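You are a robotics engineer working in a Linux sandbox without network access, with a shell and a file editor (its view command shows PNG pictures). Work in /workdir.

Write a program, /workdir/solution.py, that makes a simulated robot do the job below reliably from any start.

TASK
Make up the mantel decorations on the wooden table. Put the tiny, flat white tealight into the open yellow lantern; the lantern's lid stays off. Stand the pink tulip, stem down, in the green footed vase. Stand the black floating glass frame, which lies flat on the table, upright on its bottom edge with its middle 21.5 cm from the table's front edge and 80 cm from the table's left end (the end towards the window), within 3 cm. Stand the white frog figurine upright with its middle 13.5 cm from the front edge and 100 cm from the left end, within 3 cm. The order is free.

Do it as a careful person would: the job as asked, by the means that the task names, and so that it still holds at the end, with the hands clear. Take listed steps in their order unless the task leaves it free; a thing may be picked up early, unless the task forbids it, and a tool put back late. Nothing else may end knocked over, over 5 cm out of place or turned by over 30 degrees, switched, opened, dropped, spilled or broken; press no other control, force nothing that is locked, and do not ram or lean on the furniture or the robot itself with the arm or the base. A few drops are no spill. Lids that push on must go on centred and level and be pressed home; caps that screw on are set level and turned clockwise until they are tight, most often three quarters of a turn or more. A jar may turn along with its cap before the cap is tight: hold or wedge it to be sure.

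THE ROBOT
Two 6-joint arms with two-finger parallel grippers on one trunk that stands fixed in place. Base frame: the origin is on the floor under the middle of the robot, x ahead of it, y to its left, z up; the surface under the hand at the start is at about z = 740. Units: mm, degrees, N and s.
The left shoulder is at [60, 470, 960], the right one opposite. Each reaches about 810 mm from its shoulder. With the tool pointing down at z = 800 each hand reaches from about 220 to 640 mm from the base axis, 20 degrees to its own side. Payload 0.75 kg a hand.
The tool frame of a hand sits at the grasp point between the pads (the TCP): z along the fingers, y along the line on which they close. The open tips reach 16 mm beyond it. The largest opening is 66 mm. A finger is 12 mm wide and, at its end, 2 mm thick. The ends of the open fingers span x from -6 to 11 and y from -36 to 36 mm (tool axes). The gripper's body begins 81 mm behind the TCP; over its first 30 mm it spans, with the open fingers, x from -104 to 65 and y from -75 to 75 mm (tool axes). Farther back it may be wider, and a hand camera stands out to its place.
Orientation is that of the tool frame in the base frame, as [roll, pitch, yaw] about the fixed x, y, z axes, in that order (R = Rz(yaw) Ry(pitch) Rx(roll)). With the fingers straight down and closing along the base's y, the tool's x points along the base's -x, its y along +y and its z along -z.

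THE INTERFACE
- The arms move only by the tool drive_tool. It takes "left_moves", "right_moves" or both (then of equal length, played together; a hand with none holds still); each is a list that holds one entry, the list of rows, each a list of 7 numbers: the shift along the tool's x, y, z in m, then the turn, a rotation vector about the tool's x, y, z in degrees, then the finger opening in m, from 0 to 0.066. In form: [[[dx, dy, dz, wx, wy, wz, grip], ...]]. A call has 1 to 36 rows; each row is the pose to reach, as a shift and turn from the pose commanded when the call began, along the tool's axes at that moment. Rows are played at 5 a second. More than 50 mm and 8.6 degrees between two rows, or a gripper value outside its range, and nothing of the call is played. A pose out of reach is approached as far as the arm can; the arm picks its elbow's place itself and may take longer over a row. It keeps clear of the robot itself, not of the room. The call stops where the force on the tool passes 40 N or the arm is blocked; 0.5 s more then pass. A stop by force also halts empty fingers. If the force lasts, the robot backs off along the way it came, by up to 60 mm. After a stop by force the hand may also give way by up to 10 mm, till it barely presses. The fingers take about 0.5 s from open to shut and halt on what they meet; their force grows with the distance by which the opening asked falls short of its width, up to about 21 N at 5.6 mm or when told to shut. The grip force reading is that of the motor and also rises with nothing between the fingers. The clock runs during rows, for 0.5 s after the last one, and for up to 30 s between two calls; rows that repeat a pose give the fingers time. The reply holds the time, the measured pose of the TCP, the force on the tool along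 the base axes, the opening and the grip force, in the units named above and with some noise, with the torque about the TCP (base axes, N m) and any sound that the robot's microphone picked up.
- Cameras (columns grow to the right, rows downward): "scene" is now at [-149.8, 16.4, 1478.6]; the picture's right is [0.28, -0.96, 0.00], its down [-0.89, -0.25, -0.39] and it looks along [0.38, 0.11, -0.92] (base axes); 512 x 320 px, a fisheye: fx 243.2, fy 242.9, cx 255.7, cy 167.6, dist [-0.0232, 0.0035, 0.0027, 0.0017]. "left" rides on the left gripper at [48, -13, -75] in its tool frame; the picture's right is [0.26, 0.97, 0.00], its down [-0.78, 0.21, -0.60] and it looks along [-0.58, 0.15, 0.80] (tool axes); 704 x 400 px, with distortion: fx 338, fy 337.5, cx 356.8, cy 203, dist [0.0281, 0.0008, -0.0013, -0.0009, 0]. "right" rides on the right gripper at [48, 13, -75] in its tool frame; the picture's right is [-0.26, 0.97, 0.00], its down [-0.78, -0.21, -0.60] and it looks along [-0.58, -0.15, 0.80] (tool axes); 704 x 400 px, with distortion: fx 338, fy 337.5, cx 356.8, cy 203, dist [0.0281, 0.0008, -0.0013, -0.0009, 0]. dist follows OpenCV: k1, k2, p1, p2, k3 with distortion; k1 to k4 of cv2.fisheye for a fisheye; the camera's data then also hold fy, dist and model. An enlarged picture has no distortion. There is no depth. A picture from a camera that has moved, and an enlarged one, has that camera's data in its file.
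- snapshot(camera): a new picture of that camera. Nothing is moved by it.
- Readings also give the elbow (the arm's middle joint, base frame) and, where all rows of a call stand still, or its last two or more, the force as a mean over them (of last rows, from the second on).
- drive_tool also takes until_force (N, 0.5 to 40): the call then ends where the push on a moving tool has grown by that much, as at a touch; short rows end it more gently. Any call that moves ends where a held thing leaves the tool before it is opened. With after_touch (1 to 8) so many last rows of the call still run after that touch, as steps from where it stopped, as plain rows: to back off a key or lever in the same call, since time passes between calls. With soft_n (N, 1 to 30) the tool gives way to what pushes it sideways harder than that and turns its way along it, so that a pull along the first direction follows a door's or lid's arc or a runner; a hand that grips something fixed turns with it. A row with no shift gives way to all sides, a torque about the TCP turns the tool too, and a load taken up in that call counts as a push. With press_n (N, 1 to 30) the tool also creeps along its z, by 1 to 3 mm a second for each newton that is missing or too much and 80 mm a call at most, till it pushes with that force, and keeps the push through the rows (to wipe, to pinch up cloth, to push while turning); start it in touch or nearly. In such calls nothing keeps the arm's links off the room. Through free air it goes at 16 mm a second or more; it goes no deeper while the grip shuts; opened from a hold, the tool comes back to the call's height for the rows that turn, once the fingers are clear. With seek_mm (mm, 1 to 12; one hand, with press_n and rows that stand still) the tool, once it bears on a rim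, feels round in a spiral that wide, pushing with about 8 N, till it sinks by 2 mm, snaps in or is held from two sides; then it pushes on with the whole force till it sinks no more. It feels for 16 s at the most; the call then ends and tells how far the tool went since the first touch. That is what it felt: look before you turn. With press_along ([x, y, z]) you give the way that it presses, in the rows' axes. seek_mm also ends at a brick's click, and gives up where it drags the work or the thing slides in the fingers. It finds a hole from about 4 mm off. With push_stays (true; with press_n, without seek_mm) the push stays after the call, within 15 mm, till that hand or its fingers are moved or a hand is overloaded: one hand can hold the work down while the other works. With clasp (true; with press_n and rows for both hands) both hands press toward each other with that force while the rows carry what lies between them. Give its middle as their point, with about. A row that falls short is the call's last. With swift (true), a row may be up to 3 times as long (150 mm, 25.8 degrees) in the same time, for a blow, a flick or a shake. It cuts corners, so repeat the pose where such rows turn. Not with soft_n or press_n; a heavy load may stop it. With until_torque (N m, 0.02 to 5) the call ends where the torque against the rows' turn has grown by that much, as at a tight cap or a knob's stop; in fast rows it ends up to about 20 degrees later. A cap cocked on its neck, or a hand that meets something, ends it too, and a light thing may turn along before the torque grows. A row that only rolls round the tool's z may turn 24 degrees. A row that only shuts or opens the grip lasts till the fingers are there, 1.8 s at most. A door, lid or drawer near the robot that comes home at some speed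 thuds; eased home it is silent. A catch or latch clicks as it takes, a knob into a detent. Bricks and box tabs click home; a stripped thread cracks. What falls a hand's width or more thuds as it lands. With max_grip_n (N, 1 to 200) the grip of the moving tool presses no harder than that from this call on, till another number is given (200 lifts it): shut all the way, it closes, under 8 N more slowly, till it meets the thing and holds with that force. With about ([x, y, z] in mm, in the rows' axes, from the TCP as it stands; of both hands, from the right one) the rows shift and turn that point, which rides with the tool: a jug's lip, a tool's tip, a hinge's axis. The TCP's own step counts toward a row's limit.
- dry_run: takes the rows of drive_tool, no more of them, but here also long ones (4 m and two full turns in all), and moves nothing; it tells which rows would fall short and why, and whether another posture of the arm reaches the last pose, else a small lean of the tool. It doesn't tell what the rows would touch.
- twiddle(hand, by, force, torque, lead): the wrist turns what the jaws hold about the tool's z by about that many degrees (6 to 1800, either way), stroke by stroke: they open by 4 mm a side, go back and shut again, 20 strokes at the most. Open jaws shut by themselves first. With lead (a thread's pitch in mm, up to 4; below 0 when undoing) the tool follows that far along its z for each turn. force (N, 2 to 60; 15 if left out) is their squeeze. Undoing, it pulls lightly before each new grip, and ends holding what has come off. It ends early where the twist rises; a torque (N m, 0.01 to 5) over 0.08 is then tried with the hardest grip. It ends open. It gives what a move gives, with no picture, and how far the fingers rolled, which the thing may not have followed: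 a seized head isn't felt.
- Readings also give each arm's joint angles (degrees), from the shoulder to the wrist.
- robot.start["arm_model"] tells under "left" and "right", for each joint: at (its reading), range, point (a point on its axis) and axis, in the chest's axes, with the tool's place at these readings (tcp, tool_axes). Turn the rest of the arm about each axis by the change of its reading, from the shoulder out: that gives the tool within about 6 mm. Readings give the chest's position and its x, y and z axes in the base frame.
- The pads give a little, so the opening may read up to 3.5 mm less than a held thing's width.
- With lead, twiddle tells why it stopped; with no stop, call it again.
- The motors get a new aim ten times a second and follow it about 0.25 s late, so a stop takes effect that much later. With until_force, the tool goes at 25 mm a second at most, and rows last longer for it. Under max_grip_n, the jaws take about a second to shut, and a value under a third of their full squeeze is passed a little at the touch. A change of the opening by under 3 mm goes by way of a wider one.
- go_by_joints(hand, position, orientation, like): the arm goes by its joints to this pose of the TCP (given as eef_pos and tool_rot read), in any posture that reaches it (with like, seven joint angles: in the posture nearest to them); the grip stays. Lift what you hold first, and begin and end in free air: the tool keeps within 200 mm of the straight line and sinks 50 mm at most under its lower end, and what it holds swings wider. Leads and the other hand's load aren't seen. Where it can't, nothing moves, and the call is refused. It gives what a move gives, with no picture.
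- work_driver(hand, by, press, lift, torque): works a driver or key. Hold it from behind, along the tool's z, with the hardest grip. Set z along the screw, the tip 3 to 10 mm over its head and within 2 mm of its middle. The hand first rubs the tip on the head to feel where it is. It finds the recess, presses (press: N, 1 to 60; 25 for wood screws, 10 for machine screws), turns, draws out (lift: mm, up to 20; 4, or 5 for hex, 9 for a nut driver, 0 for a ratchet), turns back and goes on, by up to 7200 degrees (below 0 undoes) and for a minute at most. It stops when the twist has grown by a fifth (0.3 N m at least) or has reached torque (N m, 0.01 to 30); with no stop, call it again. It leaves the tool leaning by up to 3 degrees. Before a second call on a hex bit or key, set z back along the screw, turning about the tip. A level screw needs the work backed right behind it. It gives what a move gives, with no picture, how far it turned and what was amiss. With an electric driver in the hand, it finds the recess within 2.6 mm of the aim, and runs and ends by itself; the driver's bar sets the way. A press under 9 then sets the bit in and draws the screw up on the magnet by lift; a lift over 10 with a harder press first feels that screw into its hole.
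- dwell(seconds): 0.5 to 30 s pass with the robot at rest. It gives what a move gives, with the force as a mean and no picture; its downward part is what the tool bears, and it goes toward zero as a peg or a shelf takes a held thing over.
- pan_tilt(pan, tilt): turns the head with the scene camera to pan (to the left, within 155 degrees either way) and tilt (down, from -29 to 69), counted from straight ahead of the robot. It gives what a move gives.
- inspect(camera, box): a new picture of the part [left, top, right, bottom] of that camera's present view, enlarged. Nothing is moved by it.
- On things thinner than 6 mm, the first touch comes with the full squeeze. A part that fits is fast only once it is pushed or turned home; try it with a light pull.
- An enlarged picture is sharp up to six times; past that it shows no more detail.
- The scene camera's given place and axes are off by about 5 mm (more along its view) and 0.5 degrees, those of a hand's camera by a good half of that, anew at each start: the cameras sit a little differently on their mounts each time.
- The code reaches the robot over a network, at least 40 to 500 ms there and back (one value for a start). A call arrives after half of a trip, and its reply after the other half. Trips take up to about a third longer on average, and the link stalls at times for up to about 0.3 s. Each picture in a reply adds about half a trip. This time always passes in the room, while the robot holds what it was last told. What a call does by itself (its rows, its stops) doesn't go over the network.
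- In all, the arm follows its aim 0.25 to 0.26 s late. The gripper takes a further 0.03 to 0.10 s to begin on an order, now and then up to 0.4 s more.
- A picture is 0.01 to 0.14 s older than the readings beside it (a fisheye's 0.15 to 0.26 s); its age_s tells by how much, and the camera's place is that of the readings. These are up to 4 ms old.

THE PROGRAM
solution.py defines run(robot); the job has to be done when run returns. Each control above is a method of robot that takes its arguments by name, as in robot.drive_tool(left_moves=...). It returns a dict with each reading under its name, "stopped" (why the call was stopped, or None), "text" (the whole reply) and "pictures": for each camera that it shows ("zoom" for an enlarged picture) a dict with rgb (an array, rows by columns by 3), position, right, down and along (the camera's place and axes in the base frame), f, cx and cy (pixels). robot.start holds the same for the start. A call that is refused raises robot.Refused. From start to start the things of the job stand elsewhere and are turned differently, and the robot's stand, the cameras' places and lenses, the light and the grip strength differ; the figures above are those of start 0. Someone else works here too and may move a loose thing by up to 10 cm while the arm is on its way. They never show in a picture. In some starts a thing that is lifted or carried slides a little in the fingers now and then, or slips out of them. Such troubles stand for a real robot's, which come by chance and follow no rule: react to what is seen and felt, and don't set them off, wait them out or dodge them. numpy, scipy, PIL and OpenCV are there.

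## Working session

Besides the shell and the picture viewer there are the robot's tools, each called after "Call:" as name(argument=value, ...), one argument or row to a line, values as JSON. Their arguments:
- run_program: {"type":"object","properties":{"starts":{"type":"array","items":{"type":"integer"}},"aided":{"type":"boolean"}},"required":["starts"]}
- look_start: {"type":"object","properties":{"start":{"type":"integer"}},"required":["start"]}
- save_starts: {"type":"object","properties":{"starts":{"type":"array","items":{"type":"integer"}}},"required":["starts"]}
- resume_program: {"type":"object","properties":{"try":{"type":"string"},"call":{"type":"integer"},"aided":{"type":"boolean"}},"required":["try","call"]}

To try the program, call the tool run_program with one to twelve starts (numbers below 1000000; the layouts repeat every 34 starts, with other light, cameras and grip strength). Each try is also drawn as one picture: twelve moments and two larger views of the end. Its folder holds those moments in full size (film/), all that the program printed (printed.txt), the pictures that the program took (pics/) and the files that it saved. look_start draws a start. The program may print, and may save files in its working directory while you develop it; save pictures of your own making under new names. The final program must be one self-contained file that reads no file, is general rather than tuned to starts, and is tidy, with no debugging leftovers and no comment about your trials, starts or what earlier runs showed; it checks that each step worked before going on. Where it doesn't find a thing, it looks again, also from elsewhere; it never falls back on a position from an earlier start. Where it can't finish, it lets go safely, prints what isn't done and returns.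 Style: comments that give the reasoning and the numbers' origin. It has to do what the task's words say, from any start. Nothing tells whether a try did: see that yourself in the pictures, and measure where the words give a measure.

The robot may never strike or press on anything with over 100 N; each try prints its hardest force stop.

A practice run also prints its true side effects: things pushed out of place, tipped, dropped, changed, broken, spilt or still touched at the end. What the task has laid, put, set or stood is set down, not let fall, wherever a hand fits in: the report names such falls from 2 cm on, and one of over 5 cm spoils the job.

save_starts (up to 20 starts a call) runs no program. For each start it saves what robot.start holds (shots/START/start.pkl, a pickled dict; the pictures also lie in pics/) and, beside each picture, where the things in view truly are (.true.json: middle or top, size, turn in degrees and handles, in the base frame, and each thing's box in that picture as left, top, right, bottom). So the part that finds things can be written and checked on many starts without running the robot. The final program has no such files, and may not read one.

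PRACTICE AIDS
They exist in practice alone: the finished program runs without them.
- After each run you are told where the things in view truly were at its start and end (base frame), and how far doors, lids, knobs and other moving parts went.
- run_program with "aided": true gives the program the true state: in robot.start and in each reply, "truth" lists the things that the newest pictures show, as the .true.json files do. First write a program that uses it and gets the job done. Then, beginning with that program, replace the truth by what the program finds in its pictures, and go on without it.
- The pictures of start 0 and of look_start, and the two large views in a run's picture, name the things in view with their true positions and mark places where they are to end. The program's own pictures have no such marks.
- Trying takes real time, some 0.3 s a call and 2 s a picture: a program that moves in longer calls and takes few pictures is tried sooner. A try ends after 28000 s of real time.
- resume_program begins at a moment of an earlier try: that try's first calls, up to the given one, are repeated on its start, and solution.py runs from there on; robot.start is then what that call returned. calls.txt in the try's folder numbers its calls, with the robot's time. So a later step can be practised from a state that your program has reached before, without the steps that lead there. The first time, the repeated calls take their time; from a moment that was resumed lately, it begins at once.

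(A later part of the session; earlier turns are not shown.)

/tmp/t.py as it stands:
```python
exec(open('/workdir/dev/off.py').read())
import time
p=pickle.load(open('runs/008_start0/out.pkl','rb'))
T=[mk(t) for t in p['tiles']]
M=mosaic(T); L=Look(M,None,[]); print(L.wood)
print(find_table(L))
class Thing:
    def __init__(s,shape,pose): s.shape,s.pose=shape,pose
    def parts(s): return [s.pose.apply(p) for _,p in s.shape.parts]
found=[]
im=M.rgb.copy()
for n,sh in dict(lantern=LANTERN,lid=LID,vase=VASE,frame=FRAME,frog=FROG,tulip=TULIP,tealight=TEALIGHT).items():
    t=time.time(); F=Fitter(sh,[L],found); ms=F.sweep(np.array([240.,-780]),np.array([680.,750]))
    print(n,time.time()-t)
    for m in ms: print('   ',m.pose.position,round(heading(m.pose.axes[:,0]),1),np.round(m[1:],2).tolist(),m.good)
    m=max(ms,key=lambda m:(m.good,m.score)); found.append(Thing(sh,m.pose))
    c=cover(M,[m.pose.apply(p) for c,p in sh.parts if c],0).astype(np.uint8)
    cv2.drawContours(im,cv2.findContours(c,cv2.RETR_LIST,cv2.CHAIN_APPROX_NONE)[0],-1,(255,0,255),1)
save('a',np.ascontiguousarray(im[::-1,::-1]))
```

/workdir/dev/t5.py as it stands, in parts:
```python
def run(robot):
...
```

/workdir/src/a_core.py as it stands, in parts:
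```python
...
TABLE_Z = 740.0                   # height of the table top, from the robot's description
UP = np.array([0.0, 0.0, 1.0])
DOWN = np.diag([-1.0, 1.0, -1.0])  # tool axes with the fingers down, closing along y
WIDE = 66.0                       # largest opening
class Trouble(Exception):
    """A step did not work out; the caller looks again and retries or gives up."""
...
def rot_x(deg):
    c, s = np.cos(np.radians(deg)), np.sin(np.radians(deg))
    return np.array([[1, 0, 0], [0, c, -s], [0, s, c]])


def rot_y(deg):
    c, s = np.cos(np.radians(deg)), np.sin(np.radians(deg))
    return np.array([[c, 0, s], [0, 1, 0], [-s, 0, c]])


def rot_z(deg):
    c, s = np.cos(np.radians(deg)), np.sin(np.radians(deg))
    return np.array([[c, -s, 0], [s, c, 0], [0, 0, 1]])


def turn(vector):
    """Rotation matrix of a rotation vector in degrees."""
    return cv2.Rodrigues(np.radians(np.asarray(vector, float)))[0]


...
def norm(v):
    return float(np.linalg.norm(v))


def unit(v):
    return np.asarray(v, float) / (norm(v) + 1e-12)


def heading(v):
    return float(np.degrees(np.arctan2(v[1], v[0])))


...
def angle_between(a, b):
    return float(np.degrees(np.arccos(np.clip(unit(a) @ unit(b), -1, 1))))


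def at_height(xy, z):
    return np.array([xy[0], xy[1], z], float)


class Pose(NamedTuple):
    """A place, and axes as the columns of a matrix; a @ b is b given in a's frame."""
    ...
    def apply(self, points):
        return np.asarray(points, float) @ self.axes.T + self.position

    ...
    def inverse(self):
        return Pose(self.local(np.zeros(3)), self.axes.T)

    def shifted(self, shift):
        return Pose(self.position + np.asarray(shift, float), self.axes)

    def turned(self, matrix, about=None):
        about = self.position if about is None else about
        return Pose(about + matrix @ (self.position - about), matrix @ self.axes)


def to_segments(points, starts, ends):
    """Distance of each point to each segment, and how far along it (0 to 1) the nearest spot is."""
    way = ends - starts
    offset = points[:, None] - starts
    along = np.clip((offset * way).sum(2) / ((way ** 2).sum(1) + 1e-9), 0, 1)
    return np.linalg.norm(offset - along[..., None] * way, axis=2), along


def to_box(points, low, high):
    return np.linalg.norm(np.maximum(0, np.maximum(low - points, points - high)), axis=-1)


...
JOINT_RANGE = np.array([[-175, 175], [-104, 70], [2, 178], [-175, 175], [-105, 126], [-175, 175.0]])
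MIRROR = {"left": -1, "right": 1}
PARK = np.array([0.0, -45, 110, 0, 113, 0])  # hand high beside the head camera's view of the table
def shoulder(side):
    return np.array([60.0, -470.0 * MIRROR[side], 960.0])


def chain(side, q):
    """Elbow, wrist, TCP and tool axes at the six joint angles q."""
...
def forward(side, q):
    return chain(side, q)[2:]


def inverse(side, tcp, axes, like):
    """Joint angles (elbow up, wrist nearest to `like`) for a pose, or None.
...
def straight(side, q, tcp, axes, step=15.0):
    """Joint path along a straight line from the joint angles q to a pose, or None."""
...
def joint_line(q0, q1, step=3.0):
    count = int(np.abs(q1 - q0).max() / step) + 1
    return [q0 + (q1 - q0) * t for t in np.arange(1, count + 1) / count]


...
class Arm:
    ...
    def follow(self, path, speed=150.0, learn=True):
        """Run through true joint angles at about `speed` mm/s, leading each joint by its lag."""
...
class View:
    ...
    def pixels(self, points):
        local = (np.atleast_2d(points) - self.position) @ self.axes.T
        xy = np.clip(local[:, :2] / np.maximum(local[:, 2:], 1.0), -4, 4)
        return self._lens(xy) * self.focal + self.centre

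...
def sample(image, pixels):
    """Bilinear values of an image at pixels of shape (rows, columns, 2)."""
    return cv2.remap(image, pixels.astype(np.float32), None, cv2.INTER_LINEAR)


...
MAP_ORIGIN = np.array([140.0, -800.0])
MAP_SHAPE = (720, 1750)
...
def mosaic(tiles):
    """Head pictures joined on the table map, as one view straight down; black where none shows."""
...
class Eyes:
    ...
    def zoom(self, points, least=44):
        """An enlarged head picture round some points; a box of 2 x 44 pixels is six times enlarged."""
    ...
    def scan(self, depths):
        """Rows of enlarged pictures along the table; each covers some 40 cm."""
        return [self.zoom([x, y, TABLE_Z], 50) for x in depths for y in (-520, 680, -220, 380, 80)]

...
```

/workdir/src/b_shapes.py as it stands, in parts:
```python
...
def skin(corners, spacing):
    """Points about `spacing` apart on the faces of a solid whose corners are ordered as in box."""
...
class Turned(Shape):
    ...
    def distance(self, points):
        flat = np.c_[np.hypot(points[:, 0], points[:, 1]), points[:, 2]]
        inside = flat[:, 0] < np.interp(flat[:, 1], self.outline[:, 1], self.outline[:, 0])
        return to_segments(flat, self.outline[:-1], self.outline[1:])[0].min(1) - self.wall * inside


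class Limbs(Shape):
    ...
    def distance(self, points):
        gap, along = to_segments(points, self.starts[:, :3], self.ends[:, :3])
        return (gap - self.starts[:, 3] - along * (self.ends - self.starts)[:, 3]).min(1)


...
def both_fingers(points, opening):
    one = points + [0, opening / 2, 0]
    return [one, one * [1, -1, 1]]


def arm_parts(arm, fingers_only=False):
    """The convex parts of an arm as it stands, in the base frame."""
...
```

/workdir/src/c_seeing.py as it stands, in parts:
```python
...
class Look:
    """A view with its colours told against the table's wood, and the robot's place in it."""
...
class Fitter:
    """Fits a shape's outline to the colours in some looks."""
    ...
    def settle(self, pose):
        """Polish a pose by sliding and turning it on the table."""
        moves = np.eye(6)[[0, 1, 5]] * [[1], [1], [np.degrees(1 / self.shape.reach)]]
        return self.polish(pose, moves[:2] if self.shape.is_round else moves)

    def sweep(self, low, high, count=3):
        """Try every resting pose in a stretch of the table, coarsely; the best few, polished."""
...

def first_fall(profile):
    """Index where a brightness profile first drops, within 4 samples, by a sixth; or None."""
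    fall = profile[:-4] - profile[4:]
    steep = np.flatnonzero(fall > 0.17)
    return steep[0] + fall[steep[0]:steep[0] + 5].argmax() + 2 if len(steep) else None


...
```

View /workdir/pics/a.png

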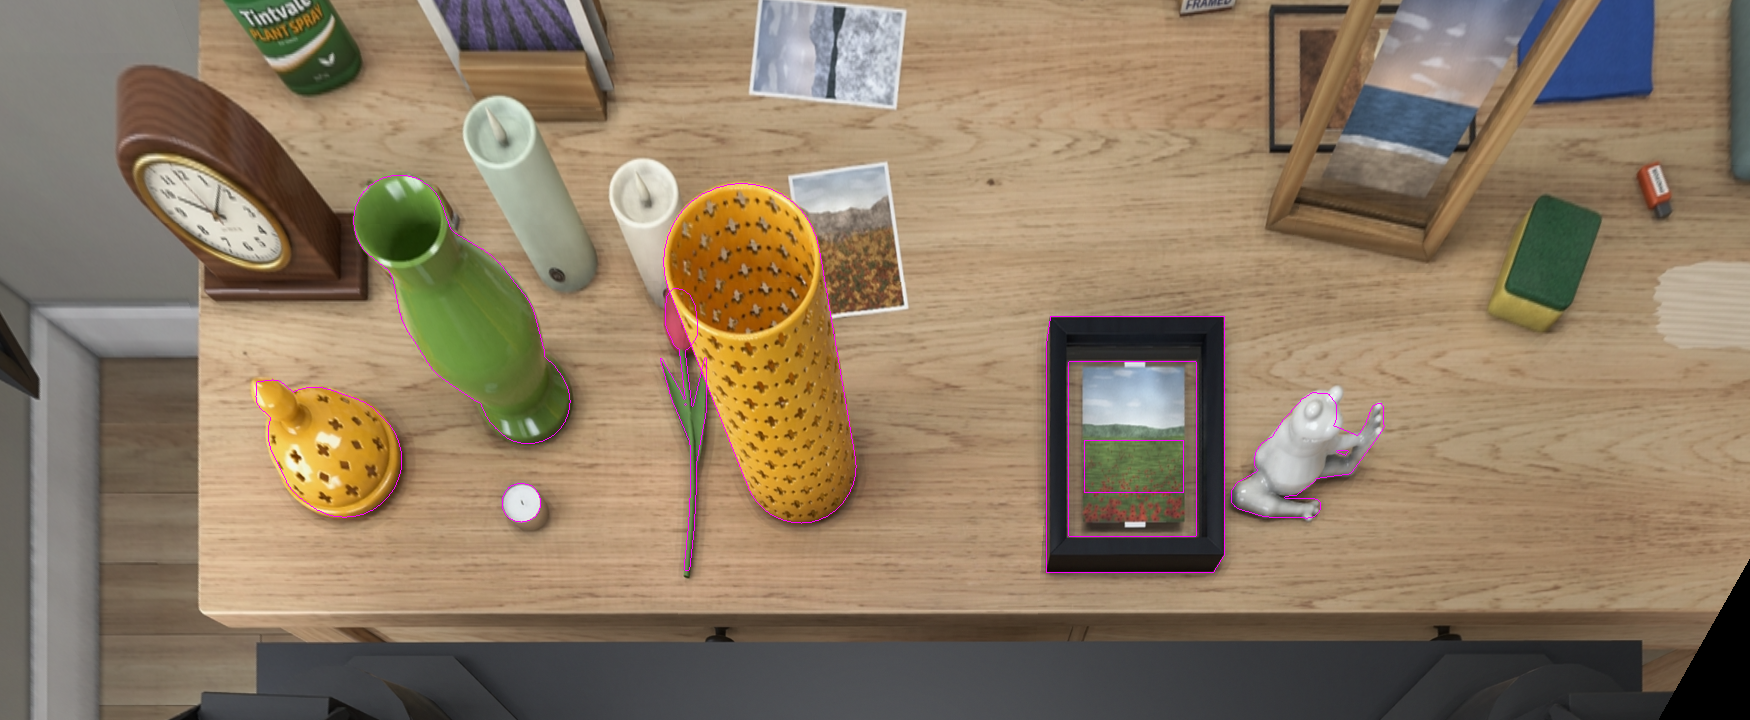

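```bash
cd /workdir && python3 - <<'E'
s=open('src/c_seeing.py').read()
s=s[:s.index("def first_fall(")]
s+='''def first_fall(profile, lasting):
    """Where a log brightness first drops by a sixth within 4 mm and stays down; or None."""
    fall = profile[:-4] - profile[4:]
    for n in np.flatnonzero(fall > 0.17):
        if np.median(profile[max(n - lasting, 0):n + 1]) - np.median(profile[n + 4:n + 4 + lasting]) > 0.17:
            return n + fall[n:n + 5].argmax() + 2
    return None


def find_table(look):
    """The pose of the table's front left corner (x inwards, y to the left), from a mosaic.

    The top is lit best: its rim, the floor and the wall are darker. The front edge is sought
    outwards in many strips, so that things which stand in a few of them are outvoted.
    """
    red, blue, light = cv2.split(look.tone)
    wooden = (abs(red) < 0.2) & (abs(blue) < 0.18) & (light > -0.5) & ~look.robot
    front = []
    for column in range(200, MAP_SHAPE[1] - 400, 50):
        strip = np.s_[:, column:column + 50]
        rows = np.flatnonzero(wooden[strip].mean(1) > 0.8)
        if len(rows) > 60:
            start = rows[0] + 55   # the rim and the apron under it look less deep than that
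            fall = first_fall(np.median(light[strip], axis=1)[start::-1], 20)
            if fall is not None:
                front.append(MAP_ORIGIN + [start - fall, column + 25])
    if len(front) < 6:
        raise Trouble("the table's front edge was not seen")
    front = np.array(front)
    slope = np.median([(a[0] - b[0]) / (a[1] - b[1]) for n, a in enumerate(front) for b in front[:n]])
    # The rim is rounded and turns dark some 8 mm down, which from the head looks 4 mm nearer.
    edge = Pose(np.array([np.median(front[:, 0] - slope * front[:, 1]) + 4, 0, TABLE_Z]),
                rot_z(-np.degrees(np.arctan(slope))))
    band = look.view.pixels(edge.apply(np.mgrid[12:45, :940, :1].reshape(3, -1).T)).reshape(33, 940, 2)
    end = first_fall(np.percentile(sample(np.where(wooden, light, np.float32(-1)), band), 80, axis=0), 90)
    if end is None:
        raise Trouble("the table's left end was not seen")
    return edge @ Pose(np.array([0.0, end, 0]))


class Thing:
    def __init__(self, name, shape):
        self.name, self.shape = name, shape
        self.pose = None      # None while its place is not known
        self.seen = False     # whether the last look at it bore the pose out
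        self.resting = True   # on the table; if not, a step of the job has set the pose

    def parts(self):
        return [self.pose.apply(points) for _, points in self.shape.parts]

    def points(self):
        return self.pose.apply(self.shape.points)


class Scene:
    """Where the table and the things are, kept up to date by looking."""

    def __init__(self, eyes):
        self.eyes, self.arms = eyes, eyes.arms
        self.wood = {}
        # The big ones come first: once placed, they account for their pixels.
        self.things = [Thing("lantern", LANTERN), Thing("lid", LID), Thing("vase", VASE), Thing("frame", FRAME),
                       Thing("frog", FROG), Thing("tulip", TULIP), Thing("tealight", TEALIGHT)]
        self.lantern, _, self.vase, self.frame, self.frog, self.tulip, self.tealight = self.things
        first = self.by_head(mosaic(eyes.tiles))
        self.table = find_table(first)
        for thing in self.things:
            self.update(thing, [first])

    def _look(self, camera, view, robot_parts):
        look = Look(view, self.wood.get(camera), robot_parts)
        self.wood[camera] = look.wood
        return look

    def by_head(self, view):
        return self._look("scene", view, [part for arm in self.arms.values() for part in arm_parts(arm)])

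    def by_hand(self, arm):
        return self._look(arm.side, self.eyes.hand(arm), arm_parts(arm, fingers_only=True))

    def on_table(self, depth, from_left):
        return self.table.apply([depth, -from_left, 0])

    def known(self):
        return [thing for thing in self.things if thing.pose is not None]

    def fitter(self, thing, looks):
        return Fitter(thing.shape, looks, [other for other in self.known() if other is not thing])

    def update(self, thing, looks):
        """Find a thing on the table in these looks, first where it was, then anywhere."""
        fitter = self.fitter(thing, looks)
        match = None if thing.pose is None else fitter.settle(thing.pose)
        if match is None or not (match.good and match.purity > 0.82):
            corners = np.array([self.on_table(-10, 1600), self.on_table(430, 0)])[:, :2]
            found = [m for m in fitter.sweep(corners.min(0), corners.max(0)) + [match] if m and m.good]
            match = max(found, key=lambda m: m.score * (1 - 2 * m.spill), default=match)
        thing.seen = match is not None and match.good
        if thing.seen:
            thing.pose = match.pose
        elif match is not None and match.seen > 0.4 and match.purity < 0.5:
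            thing.pose = None   # its place is in sight and empty

    def look_round(self, points, arm=None):
        """Look at some points and the things near them, by the head and perhaps by a hand."""
        points = np.atleast_2d(points)
        near = [thing for thing in self.known() if thing.resting
                and np.linalg.norm((points - thing.pose.position)[:, :2], axis=1).min() < 300]
        shown = np.concatenate([points] + [thing.points() for thing in near])
        looks = [self.by_head(self.eyes.zoom(np.r_[shown + [50, 50, 0], shown - [50, 50, 0]]))]
        looks += [self.by_hand(arm)] if arm else []
        for thing in self.things:
            if thing in near or thing.pose is None:
                self.update(thing, looks)
        return looks

    def look_everywhere(self):
        looks = [self.by_head(mosaic(self.eyes.scan((660, 340))))]
        for thing in self.things:
            if thing.resting:
                self.update(thing, looks)

    def places(self):
        return {thing: thing.points() for thing in self.known() if thing.resting}

    def shift_since(self, places):
        """The most that any thing has moved from those places; infinite if one came or went."""
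        now = self.places()
        if set(now) != set(places):
            return np.inf
        return max(np.linalg.norm(now[thing] - places[thing], axis=1).max() for thing in now)
'''
open('src/c_seeing.py','w').write(s)
E
cat > src/d_room.py <<'E'


# ---------------------------------------------------------------- planning

# The back of the table belongs to other things, which the cameras do not follow. These boxes
# keep the hands off them: (mm from the front edge), (mm from the left end), height.
KEEP_OUT = [((290, 900), (0, 520), 105),        # candles
            ((305, 900), (0, 400), 160),        # clock
            ((340, 900), (1050, 1250), 235),    # wooden frame
            ((270, 900), (1280, 1800), 40),     # sponge
            ((410, 900), (1480, 1800), 150),    # printer
            ((480, 900), (0, 1800), 250),       # bottle and photo stand
            ((600, 900), (0, 1800), 1500),      # shelf
            ((-600, 900), (-600, -200), 1500)]  # wall with the window
ROOMY = 18.0      # a gap that needs no bettering: the hand strays by a few mm when it goes slowly
TIGHT = 3.0       # the least gap that is accepted
OPEN_AIR = 45.0   # from this gap on, the hand may swing and go fast
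FINGER_SKIN = np.concatenate([skin(part, 7) for part in FINGER])
GRIPPER_SKIN = np.concatenate([skin(part, 14) for part in GRIPPER])


class Way(NamedTuple):
    """A straight way between a pose of the tool and open air."""

    pose: Pose
    direction: np.ndarray   # outwards
    path: list              # joint angles, from the pose outwards
    gap: float
    merit: float


class Mover:
    """Plans for one arm, with its fingers at an opening and perhaps a held thing's points."""

    def __init__(self, scene, side, opening, spared=(), load=None):
        """Close in, the table and the `spared` things may be touched: by the load if there is one."""
        self.scene, self.side, self.spared = scene, side, spared
        self.hand = np.concatenate([*both_fingers(FINGER_SKIN, opening), GRIPPER_SKIN])
        self.load = np.zeros((0, 3)) if load is None else load
        self.obstacles = [thing for thing in scene.known() if thing.resting or thing is scene.tulip and load is None]

    def gap(self, q, close_in=False):
        """The least distance of arm and load to anything, in mm; 60 stands for more."""
        elbow, wrist, tcp, axes = chain(self.side, q)
        tool = Pose(tcp, axes)
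        hand, load = tool.apply(self.hand), tool.apply(self.load)
        points = np.concatenate([np.linspace(elbow, wrist, 10), hand, load])
        radii = np.r_[[LINK_RADIUS] * 10, np.zeros(len(points) - 10)]
        gaps = [60.0, 60.0 if close_in else (points[:, 2] - radii).min() - TABLE_Z]
        for thing in self.obstacles:
            count = len(points)
            if close_in and thing in self.spared:
                count = count - len(load) if len(load) else 0
            local = thing.pose.local(points[:count])
            near = np.linalg.norm(local, axis=1) < thing.shape.reach + 60 + LINK_RADIUS
            if near.any():
                gaps.append((thing.shape.distance(local[near]) - radii[:count][near]).min())
        on_table = self.scene.table.local(points) * [1, -1, 1]
        low, high = on_table.min(0) - 100, on_table.max(0) + 100
        for depth, from_left, height in KEEP_OUT:
            corners = np.array([depth, from_left, (-100, height)], float).T
            if np.all(corners[0] < high) and np.all(corners[1] > low):
                gaps.append((to_box(on_table, *corners) - radii).min())
        # The robot itself: upper arm, forearm, both pedestals and the head's mast.
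        tip = np.concatenate([hand[self.hand[:, 2] > -135][::3], load])
        feet = [shoulder("left"), shoulder("right"), np.array([-170.0, 0, 1500])]
        gap = to_segments(tip, np.array([elbow, elbow, *feet]),
                          np.array([shoulder(self.side), wrist, *(foot * [1, 1, 0] for foot in feet)]))[0]
        return min(*gaps, (gap.min(0) - [60, 40, 90, 90, 90]).min() * 2)

    def out_from(self, q, direction):
        """The straight way from the joint angles q towards open air, as far as the arm reaches."""
        start = Pose(*forward(self.side, q))
        path, gap, free = [q], self.gap(q, True), self.gap(q)
        while free < OPEN_AIR and len(path) < 30:
            step = straight(self.side, path[-1], *start.shifted(direction * 14 * len(path)))
            if step is None:
                break
            path.append(step[-1])
            gap, free = min(gap, self.gap(step[-1], True)), self.gap(step[-1])
        return Way(start, direction, path, gap, min(gap, ROOMY) - (OPEN_AIR - min(free, OPEN_AIR)) / 3)

    def best_out(self, q, directions=None):
        """Of the ways out, the best: upwards, back along the fingers, or up towards the shoulder."""
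        tcp, axes = forward(self.side, q)
        homewards = unit((shoulder(self.side) - tcp) * [1, 1, 0])
        best = None
        for direction in directions or (UP, -axes[:, 2], unit(UP + 0.4 * homewards)):
            way = self.out_from(q, direction)
            if best is None or way.merit > best.merit + 0.5:
                best = way
            if best.merit >= min(self.gap(q, True), ROOMY) - 0.5:
                break
        return best

    def best_way(self, options, directions=None):
        """The best way to any of the (tool pose, cost in mm of gap) on offer; None if all are too tight."""
        ranked = []
        for pose, cost in options:
            q = inverse(self.side, *pose, PARK)
            if q is not None:
                gap, cost = self.gap(q, True), cost + posture_cost(q)
                if gap >= TIGHT:
                    ranked.append((min(gap, ROOMY) - cost, cost, q))
        best = None
        for bound, cost, q in sorted(ranked, key=lambda entry: -entry[0]):
            if best is not None and bound <= best.merit:
                break
            way = self.best_out(q, directions)
            if way.gap >= TIGHT and (best is None or way.merit - cost > best.merit):
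                best = way._replace(merit=way.merit - cost)
        return best

    def trace(self, q, poses):
        """The joint path from q straight through some tool poses, and its least gap; or None."""
        path = [q]
        for pose in poses:
            step = straight(self.side, path[-1], *pose)
            if step is None:
                return None
            path += step
        return path, min(self.gap(q, True) for q in path)

    def route(self, start, goal):
        """A joint path through open air: direct, with the arm raised, or by a detour."""
        need = min(28.0, self.gap(start) - 2, self.gap(goal) - 2)
        rng = np.random.default_rng(0)
        lift = np.array([0, -1.0, 0, 0, 0, 0])   # at the shoulder: up and back
        detours = [[start + a * lift, goal + b * lift] for a, b in
                   ((0, 0), (10, 0), (0, 10), (10, 10), (25, 10), (10, 25), (25, 25))]
        detours += [[start + a * lift, PARK, goal + a * lift] for a in (0, 10, 25)]
        detours += [[start + a * lift, (start + goal) / 2 + 15 * lift + rng.normal(0, 25, 6), goal + b * lift]
                    for a, b in rng.choice([0, 10, 25], (200, 2))]
        for detour in detours:
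            stops = [start, *np.clip(detour, JOINT_RANGE[:, 0] + 5, JOINT_RANGE[:, 1] - 5), goal]
            path = [q for a, b in zip(stops, stops[1:]) for q in joint_line(a, b, 2.0)]
            if all(self.gap(q) >= need for q in path[4::5]) and all(self.gap(q) >= need for q in path):
                return path
        raise Trouble(f"the {self.side} arm finds no free route")


def posture_cost(q):
    """In mm of gap: far from the parking posture, near a stop, or with elbow or wrist straight."""
    to_stop = np.minimum(q - JOINT_RANGE[:, 0], JOINT_RANGE[:, 1] - q).min()
    return (0.008 * np.abs(q - PARK)[3:].sum() + 0.5 * max(0, 14 - to_stop)
            + 0.3 * max(0, 40 - q[2]) + 0.3 * max(0, 20 - abs(q[4])))
E
cat > src/e_plans.py <<'E'


# The task's places: mm from the front edge and from the left end.
FRAME_PLACE = (215, 800)
FROG_PLACE = (135, 1000)


class Pick(NamedTuple):
    """How to take a thing up."""

    side: str
    grasp: Pose      # of the tool, in the thing's frame
    opening: float   # to come in with
    way: Way
    merit: float


def sides_by_nearness(thing):
    return sorted(MIRROR, key=lambda side: norm(shoulder(side) - thing.pose.position))


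def choose_pick(scene, thing, opening, grasp_sets, placing):
    """The pick with the most room both for taking a thing and for what follows.

    `grasp_sets` holds (cost, grasps), cheapest first; the grasps of a set are alike for what
    follows, and placing(side, pick) gives the merit of that, or None.
    """
    best = None
    for rank, side in enumerate(sides_by_nearness(thing)):
        mover = Mover(scene, side, opening, [thing])
        for cost, grasps in grasp_sets:
            cost += 4 * rank
            if best is not None and 2 * ROOMY - 2 - cost <= best.merit:
                break
            way = mover.best_way([(thing.pose @ grasp, 0) for grasp in grasps])
            if way is None or best is not None and way.merit + ROOMY - cost <= best.merit:
                continue
            pick = Pick(side, thing.pose.inverse() @ way.pose, opening, way, way.merit - cost)
            merit = placing(pick)
            if merit is not None and (best is None or pick.merit + merit > best.merit):
                best = pick._replace(merit=pick.merit + merit)
    if best is None:
        raise Trouble(f"no hand has room to take the {thing.name} to its place")
    return best


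def carrier(scene, side, thing, grasp, width, spared=()):
    """The planner for an arm that holds a thing."""
    mover = Mover(scene, side, width, spared, grasp.local(thing.shape.points[::3]))
    mover.obstacles = [other for other in mover.obstacles if other is not thing]
    return mover


def pinch(tips, axes):
    """The tool's pose with its fingertips' middle at a point."""
    return Pose(np.asarray(tips, float) - FINGERTIP * axes[:, 2], axes)


def corner_dip(lean):
    """How far a leaning fingertip's corner reaches past its middle; it is 10 to 12 mm wide."""
    return 6 * abs(np.sin(np.radians(lean)))


def tealight_pick(scene):
    """From above with the tips 3 mm off the table. A lean at the pick is the lean at the lantern."""
    grasp_sets = [(0.12 * abs(lean), [pinch(UP * (3 + corner_dip(lean)), rot_z(yaw) @ rot_y(lean) @ DOWN)
                                      for yaw in range(0, 360, 15)])
                  for lean in (0, 10, -10, 20, -20, 30, -30)]

    def placing(pick):
        way = tealight_drop(scene, pick.side, pick.grasp)
        return way and way.merit

    return choose_pick(scene, scene.tealight, 56, grasp_sets, placing)


def tealight_drop(scene, side, grasp):
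    """The hand does not fit into the lantern: the tealight goes level, as deep as the fingers go."""
    rim = scene.lantern.pose.position + UP * LANTERN.height
    options = [(Pose(rim - UP * depth, rot_z(spin)) @ grasp, 0.25 * (35 - depth))
               for depth in (35, 25, 15, 5) for spin in range(0, 360, 15)]
    return carrier(scene, side, scene.tealight, grasp, 2 * TEALIGHT.radius + 6).best_way(options)


def tulip_pick(scene):
    """By the bloom: the stem below the leaves goes deep into the vase, and above them it is too short."""
    level = scene.tulip.pose.axes.T @ rot_z(heading(scene.tulip.pose.axes[:, 0]))
    grasp_sets = [(0.1 * abs(lean) + 0.3 * abs(roll), [Pose(np.zeros(3), level) @ Pose(UP * 4, axes)])
                  for lean in (0, 10, -10, 20, -20, 30) for roll in (0, 10, -10) for flip in (0, 180)
                  for axes in [rot_x(roll) @ rot_y(-lean) @ rot_z(flip) @ DOWN]]

    def placing(pick):
        way = tulip_insertion(scene, pick.side, pick.grasp)
        return way and way.merit

    return choose_pick(scene, scene.tulip, 50, sorted(grasp_sets, key=lambda entry: entry[0]), placing)


def tulip_insertion(scene, side, grasp):
    """Straight down till the stem's end is 2 mm over the vase's floor, the leaves centred in the neck."""
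    floor = scene.vase.pose.position + UP * (VASE_FLOOR + 2)
    upright = Pose(np.array([0, 5, -STEM_END[0]]), rot_y(-90))
    releaser = Mover(scene, side, WIDE, [scene.tulip])
    sight = unit((floor - scene.eyes.whole.position) * [1, 1, 0])
    options = []
    for spin in range(0, 360, 10):
        pose = Pose(floor, rot_z(spin)) @ upright @ grasp
        q = inverse(side, *pose, PARK)
        back = None if q is None else releaser.trace(q, [backed_off(pose, 70)])
        if back is not None and back[1] >= TIGHT:
            hiding = max(0, pose.axes[:, 2] @ sight - 0.75)   # the hand between the head and the stem
            options.append((pose, max(0, ROOMY - back[1]) + 20 * hiding))
    return carrier(scene, side, scene.tulip, grasp, 30, [scene.vase]).best_way(options, [UP])


def backed_off(pose, distance):
    return pose.shifted(-distance * pose.axes[:, 2])


def frame_pick(scene):
    """The top rail is pinched from the face's side, with one fingertip 2 mm off the glass."""
    x, y, _ = FRAME.HALF
    grasp_sets = [(0.1 * abs(lean) + 0.15 * abs(aside),
                   [pinch((aside, y - FRAME.RAIL / 2, FRAME.GLASS + 2 + corner_dip(lean)),
                          rot_y(lean) @ rot_z(flip) @ DOWN)])
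                  for lean in (0, 10, -10, 20, -20, 30, -30) for aside in (0, 25, -25) for flip in (0, 180)]

    def placing(pick):
        carry = frame_carry(scene, pick.side, pick.grasp, pick.way.path[0], scene.frame.pose)
        return carry and carry.merit

    return choose_pick(scene, scene.frame, 40, sorted(grasp_sets, key=lambda entry: entry[0]), placing)


class Carry(NamedTuple):
    """A low way for a held thing to just above its place, where it is to end, and the merit."""

    path: list
    goal: Pose
    merit: float


def best_carry(scene, side, thing, grasp, width, opening, q, options):
    """The best of (the thing's poses on its way, its goal, cost), which come cheapest first."""
    holder, releaser = carrier(scene, side, thing, grasp, width), Mover(scene, side, opening, [thing])
    best = None
    for poses, goal, cost in options:
        if best is not None and ROOMY - cost <= best.merit:
            break
        there = holder.trace(q, [pose @ grasp for pose in poses])
        if there is None or there[1] < TIGHT:
            continue
        away = releaser.trace(there[0][-1], [goal @ grasp, backed_off(goal @ grasp, 50)])
        if away is not None and away[1] >= TIGHT:
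            merit = min(there[1], away[1], ROOMY) - cost - max(posture_cost(q) for q in there[0][::3])
            if best is None or merit > best.merit:
                best = Carry(there[0], goal, merit)
    return best


def frame_carry(scene, side, grasp, q, start):
    """Raise the frame about its bottom edge, then take it to its place 6 mm above the table.

    Held by one rail, the frame can hang but not stick out level, so its bottom edge stays on
    the table up to 60 degrees. It slides along its own length only: a sideways drag would turn
    it in the fingers. Sliding keeps the wrist, which ends 22 cm before it, clear of the robot.
    """
    place = scene.on_table(*FRAME_PLACE)
    across, top = start.axes[:, 0], start.axes[:, 1]
    edge = start.apply(-FRAME.HALF * [0, 1, 1])
    ahead = np.cross(UP, across)
    raised = angle_between(ahead, top)
    wanted = float(np.clip((place - edge) @ ahead + FRAME.HALF[2], 0, 200)) * (raised < 60)
    options = []
    for slide in {wanted, wanted * 0.6, wanted * 0.3}:
        rise = [start.turned(turn(across * (90 - raised) * t), edge)
                .shifted(ahead * slide * t + UP * 6 * np.clip(3 * t - 2, 0, 1)) for t in np.arange(1, 10) / 9]
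        for swing in (0, 15, -15, 30, -30):
            goal = Pose(place, scene.table.axes @ rot_z(swing)) @ FRAME.STANDING
            for height, cost in ((6, 0), (130, 8)):   # the second passes over the frog
                over = [pose.shifted(UP * (TABLE_Z + FRAME.HALF[1] + height - pose.position[2]))
                        for pose in (rise[-1], goal)]
                options.append((rise + over + [goal.shifted(UP * 6)], goal,
                                cost + 0.25 * abs(swing) + 0.03 * (wanted - slide)))
    return best_carry(scene, side, scene.frame, grasp, FRAME.RAIL, 40, q, sorted(options, key=lambda o: o[2]))


def frog_pick(scene):
    """By the head, from its face to its back, which is over its centre of mass."""
    grasp_sets = [(0.15 * abs(lean) + 0.2 * abs(twist),
                   [Pose(FROG_HEAD, rot_z(twist) @ rot_x(lean) @ rot_z(flip) @ DOWN)])
                  for lean in (0, 15, -15, 30, -30) for twist in (0, 20, -20) for flip in (90, -90)]

    def placing(pick):
        carry = frog_carry(scene, pick.side, pick.grasp, pick.way.path[0], scene.frog.pose)
        return carry and carry.merit

    return choose_pick(scene, scene.frog, WIDE, sorted(grasp_sets, key=lambda entry: entry[0]), placing)


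def frog_carry(scene, side, grasp, q, start):
    """Low over the table where the way is free, to end facing the front."""
    place = scene.on_table(*FROG_PLACE)
    options = []
    for yaw in {0, 30, -30, round(heading(scene.table.axes.T @ start.axes[:, 0]), -1)}:
        goal = Pose(place, scene.table.axes @ rot_z(yaw))
        for height in (15, 60, 130, 260):
            over = [Pose(at_height(pose.position, TABLE_Z + height), pose.axes) for pose in (start, goal)]
            options.append((over + [goal.shifted(UP * 15)], goal, 0.04 * abs(yaw) + 0.08 * (height - 15)))
    return best_carry(scene, side, scene.frog, grasp, 40, WIDE, q, sorted(options, key=lambda o: o[2]))
E
cat > dev/plan_all.py <<'E'
exec(open('/workdir/dev/off.py').read())
import json,time
class FakeEyes:
    class whole: position=np.array([-133,0,1492.])
def scene_of(s):
    th={}
    for c in ['scene','left','right']:
        for t in json.load(open(f'/workdir/shots/{s}/pics/000_{c}.true.json'))['things']: th.setdefault(t['name'],t)
    t=th['framing table']; t=np.array(t.get('top',t.get('centre')),float)
    S=Scene.__new__(Scene); S.eyes=FakeEyes
    S.things=[Thing("lantern", LANTERN), Thing("lid", LID), Thing("vase", VASE), Thing("frame", FRAME),Thing("frog", FROG), Thing("tulip", TULIP), Thing("tealight", TEALIGHT)]
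    S.lantern,lid,S.vase,S.frame,S.frog,S.tulip,S.tealight=S.things
    S.table=Pose(t+[-320,900,0])
    P=lambda n:Pose(at_height(th[n]['centre'],740))
    S.lantern.pose=P('ceramic lantern');S.vase.pose=P('footed vase');S.tealight.pose=P('tealight');S.frog.pose=P('frog figurine')
    lid.pose=Pose(t+[-175,755,0]); S.frame.pose=Pose(t+[-171,-30,0])@FRAME.FLAT
    S.tulip.pose=Pose(t+[-159+105,411,0])@TULIP.rests[0]
    return S
def desc(w): 
    z=w.pose.axes[:,2]
    return f"gap {w.gap:.0f} m {w.merit:.0f} tilt {angle_between(z,-UP):.0f} hd {heading(z):.0f} xh {heading(w.pose.axes[:,0]):.0f} z {w.pose.position[2]:.0f} dir {angle_between(w.direction,UP):.0f} n{len(w.path)} q {np.round(w.path[0]).astype(int).tolist()}"
def plan(s):
    S=scene_of(s); print('START',s)
    for name,th,pk in (('teal',S.tealight,tealight_pick),('tulip',S.tulip,tulip_pick),('frame',S.frame,frame_pick),('frog',S.frog,frog_pick)):
        t=time.time()
        try:
            p=pk(S); t1=time.time()-t
            print(f'  {name} {p.side} {t1:.1f}s',desc(p.way))
            r=Mover(S,p.side,p.opening).route(PARK,p.way.path[-1])
            if name in('teal','tulip'):
                w=(tealight_drop if name=='teal' else tulip_insertion)(S,p.side,p.grasp)
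                c=carrier(S,p.side,th,p.grasp,36 if name=='teal' else 30); o=c.best_out(p.way.path[0])
                r2=c.route(o.path[-1],w.path[-1])
                print('       put',desc(w),'| lift gap %.0f n%d'%(o.gap,len(o.path)),'routes',len(r),len(r2))
                th.resting=False; th.pose=w.pose@p.grasp.inverse() if name=='tulip' else S.lantern.pose
            else:
                c=(frame_carry if name=='frame' else frog_carry)(S,p.side,p.grasp,p.way.path[0],th.pose)
                P=np.array(c.path); th.pose=c.goal
                print('       carry m %.0f'%c.merit,'yaw',round(heading(c.goal.axes[:,0])),'zmax %.0f'%max(forward(p.side,q)[0][2] for q in P),'q',np.round(P[-1]).astype(int).tolist(),'min|q5| %.0f'%abs(P[:,4]).min(),'route',len(r))
        except Trouble as e: print('  ',name,'TROUBLE',e)
if __name__=='__main__':
    for s in map(int,sys.argv[1:]): plan(s)
E
python3 /tmp/t.py | head -3; python3 dev/plan_all.py 0 1 7 26
```

```text
[0.2 0.2 5. ]
Pose(position=array([250., 751., 740.]), axes=array([[1., 0., 0.],
       [0., 1., 0.],
START 0
  teal left 8.1s gap 25 m 16 tilt 20 hd 45 xh 45 z 760 dir 0 n10 q [24, 18, 140, -54, 23, -61]
       put gap 19 m 10 tilt 20 hd 180 xh 180 z 970 dir 0 n4 q [38, 35, 58, 13, 103, 40] | lift gap 25 n10 routes 49 75
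  tulip left 2.7s gap 14 m 13 tilt 20 hd 0 xh -180 z 759 dir 0 n13 q [28, 38, 97, -20, 29, 44]
       put gap 20 m 16 tilt 107 hd -80 xh -80 z 1003 dir 0 n15 q [-21, 33, 109, 93, 110, -140] | lift gap 0 n13 routes 36 78
  frame right 20.4s gap 60 m 17 tilt 0 hd 38 xh -90 z 775 dir 0 n6 q [33, 50, 67, 0, 63, -57]
       carry m 12 yaw -90 zmax 966 q [66, 38, 92, -106, 72, 43] min|q5| 36 route 47
  frog right 0.4s gap 60 m 17 tilt 0 hd 21 xh -90 z 816 dir 0 n7 q [24, 17, 119, 0, 44, -66]
       carry m 17 yaw 0 zmax 831 q [35, 23, 104, 0, 53, -55] min|q5| 44 route 35
START 1
  teal left 12.6s gap 20 m 17 tilt 20 hd 75 xh 75 z 760 dir 0 n14 q [42, 20, 135, -30, 38, -37]
       put gap 19 m 10 tilt 20 hd 135 xh 135 z 970 dir 0 n4 q [44, 28, 69, 0, 103, -1] | lift gap 22 n14 routes 30 39
  tulip left 6.7s gap 5 m 4 tilt 10 hd 0 xh -180 z 759 dir 0 n12 q [23, 32, 106, -7, 32, 29]
       put gap 36 m 6 tilt 97 hd -50 xh -50 z 1003 dir 0 n15 q [-51, 3, 156, 82, 101, -158] | lift gap 0 n12 routes 33 105
  frame right 0.9s gap 60 m 17 tilt 0 hd 45 xh -90 z 775 dir 0 n6 q [40, 48, 71, 0, 61, -50]
       carry m 16 yaw -90 zmax 966 q [73, 43, 83, -100, 77, 37] min|q5| 43 route 46
  frog right 1.5s gap 60 m 17 tilt 0 hd 5 xh -90 z 816 dir 0 n7 q [6, 10, 130, 0, 40, -84]
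       carry m 17 yaw 0 zmax 831 q [45, 22, 106, 0, 52, -45] min|q5| 40 route 44
START 7
  teal left 14.7s gap 48 m 17 tilt 0 hd 160 xh 165 z 759 dir 0 n5 q [21, 21, 130, 0, 30, 6]
       put gap 17 m 12 tilt 0 hd 108 xh 135 z 959 dir 0 n5 q [39, 30, 66, 0, 84, -6] | lift gap 48 n5 routes 39 56
  tulip left 5.8s gap 14 m 13 tilt 20 hd 0 xh -180 z 759 dir 0 n14 q [25, 45, 83, -15, 35, 36]
       put gap 20 m 16 tilt 107 hd -80 xh -80 z 1003 dir 0 n15 q [-19, 40, 93, 97, 108, -131] | lift gap 0 n18 routes 39 72
  frame right 2.0s gap 60 m 17 tilt 10 hd 90 xh -90 z 776 dir 0 n6 q [27, 55, 56, 10, 64, -67]
       carry m 16 yaw -90 zmax 966 q [58, 37, 94, -121, 60, 50] min|q5| 20 route 50
  frog right 1.2s gap 60 m 17 tilt 0 hd 7 xh -90 z 816 dir 0 n7 q [6, 21, 112, 0, 47, -84]
       carry m 17 yaw 0 zmax 831 q [31, 30, 93, 0, 58, -59] min|q5| 47 route 44
START 26
  teal left 11.0s gap 36 m 17 tilt 20 hd -60 xh 120 z 760 dir 0 n12 q [52, 38, 98, 6, 25, -13]
       put gap 19 m 10 tilt 20 hd -45 xh 135 z 970 dir 0 n4 q [44, 43, 43, 0, 74, -1] | lift gap 36 n8 routes 36 53
  tulip left 3.4s gap 5 m 4 tilt 14 hd -45 xh -178 z 759 dir 0 n16 q [30, 55, 61, 5, 51, 28]
       put gap 36 m 17 tilt 97 hd -20 xh -24 z 1003 dir 0 n15 q [17, 14, 134, -3, -66, 2] | lift gap 0 n14 routes 47 57
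  frame right 37.4s gap 60 m 17 tilt 0 hd -156 xh -90 z 775 dir 0 n6 q [21, 49, 67, 0, 63, -69]
       carry m 11 yaw -90 zmax 966 q [53, 30, 108, -119, 67, 55] min|q5| 23 route 47
  frog right 0.5s gap 60 m 17 tilt 0 hd -176 xh -90 z 816 dir 0 n7 q [7, 18, 118, 0, 45, -83]
       carry m 17 yaw 0 zmax 831 q [19, 23, 104, 0, 53, -71] min|q5| 45 route 44
```

```bash
cd /workdir && cat > /tmp/t2.py <<'E'
__name__='x'
exec(open('/workdir/dev/plan_all.py').read())
import cProfile,pstats
S=scene_of(0); print(len(FINGER_SKIN),len(GRIPPER_SKIN),len(FRAME.points),len(FROG.points),len(TULIP.points))
cProfile.run('tealight_pick(S)','/tmp/prof'); pstats.Stats('/tmp/prof').sort_stats('tottime').print_stats(8)
E
python3 /tmp/t2.py | head -30; nproc
```

```text
548 616 144 880 880
Mon Dec 21 20:20:15 2026    /tmp/prof

         599553 function calls (599545 primitive calls) in 14.360 seconds

   Ordered by: internal time
   List reduced from 135 to 8 due to restriction <8>

   ncalls  tottime  percall  cumtime  percall filename:lineno(function)
    63371    4.194    0.000    4.194    0.000 {method 'reduce' of 'numpy.ufunc' objects}
     4375    3.755    0.001    6.757    0.002 <string>:94(to_segments)
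     1226    1.423    0.001   13.245    0.011 /workdir/src/d_room.py:42(gap)
     8947    0.605    0.000    0.618    0.000 <string>:80(local)
     1224    0.350    0.000    4.543    0.004 /workdir/src/b_shapes.py:84(distance)
     1201    0.301    0.000    0.650    0.001 <string>:137(inverse)
     1925    0.267    0.000    2.784    0.001 /workdir/src/b_shapes.py:69(distance)


2
```

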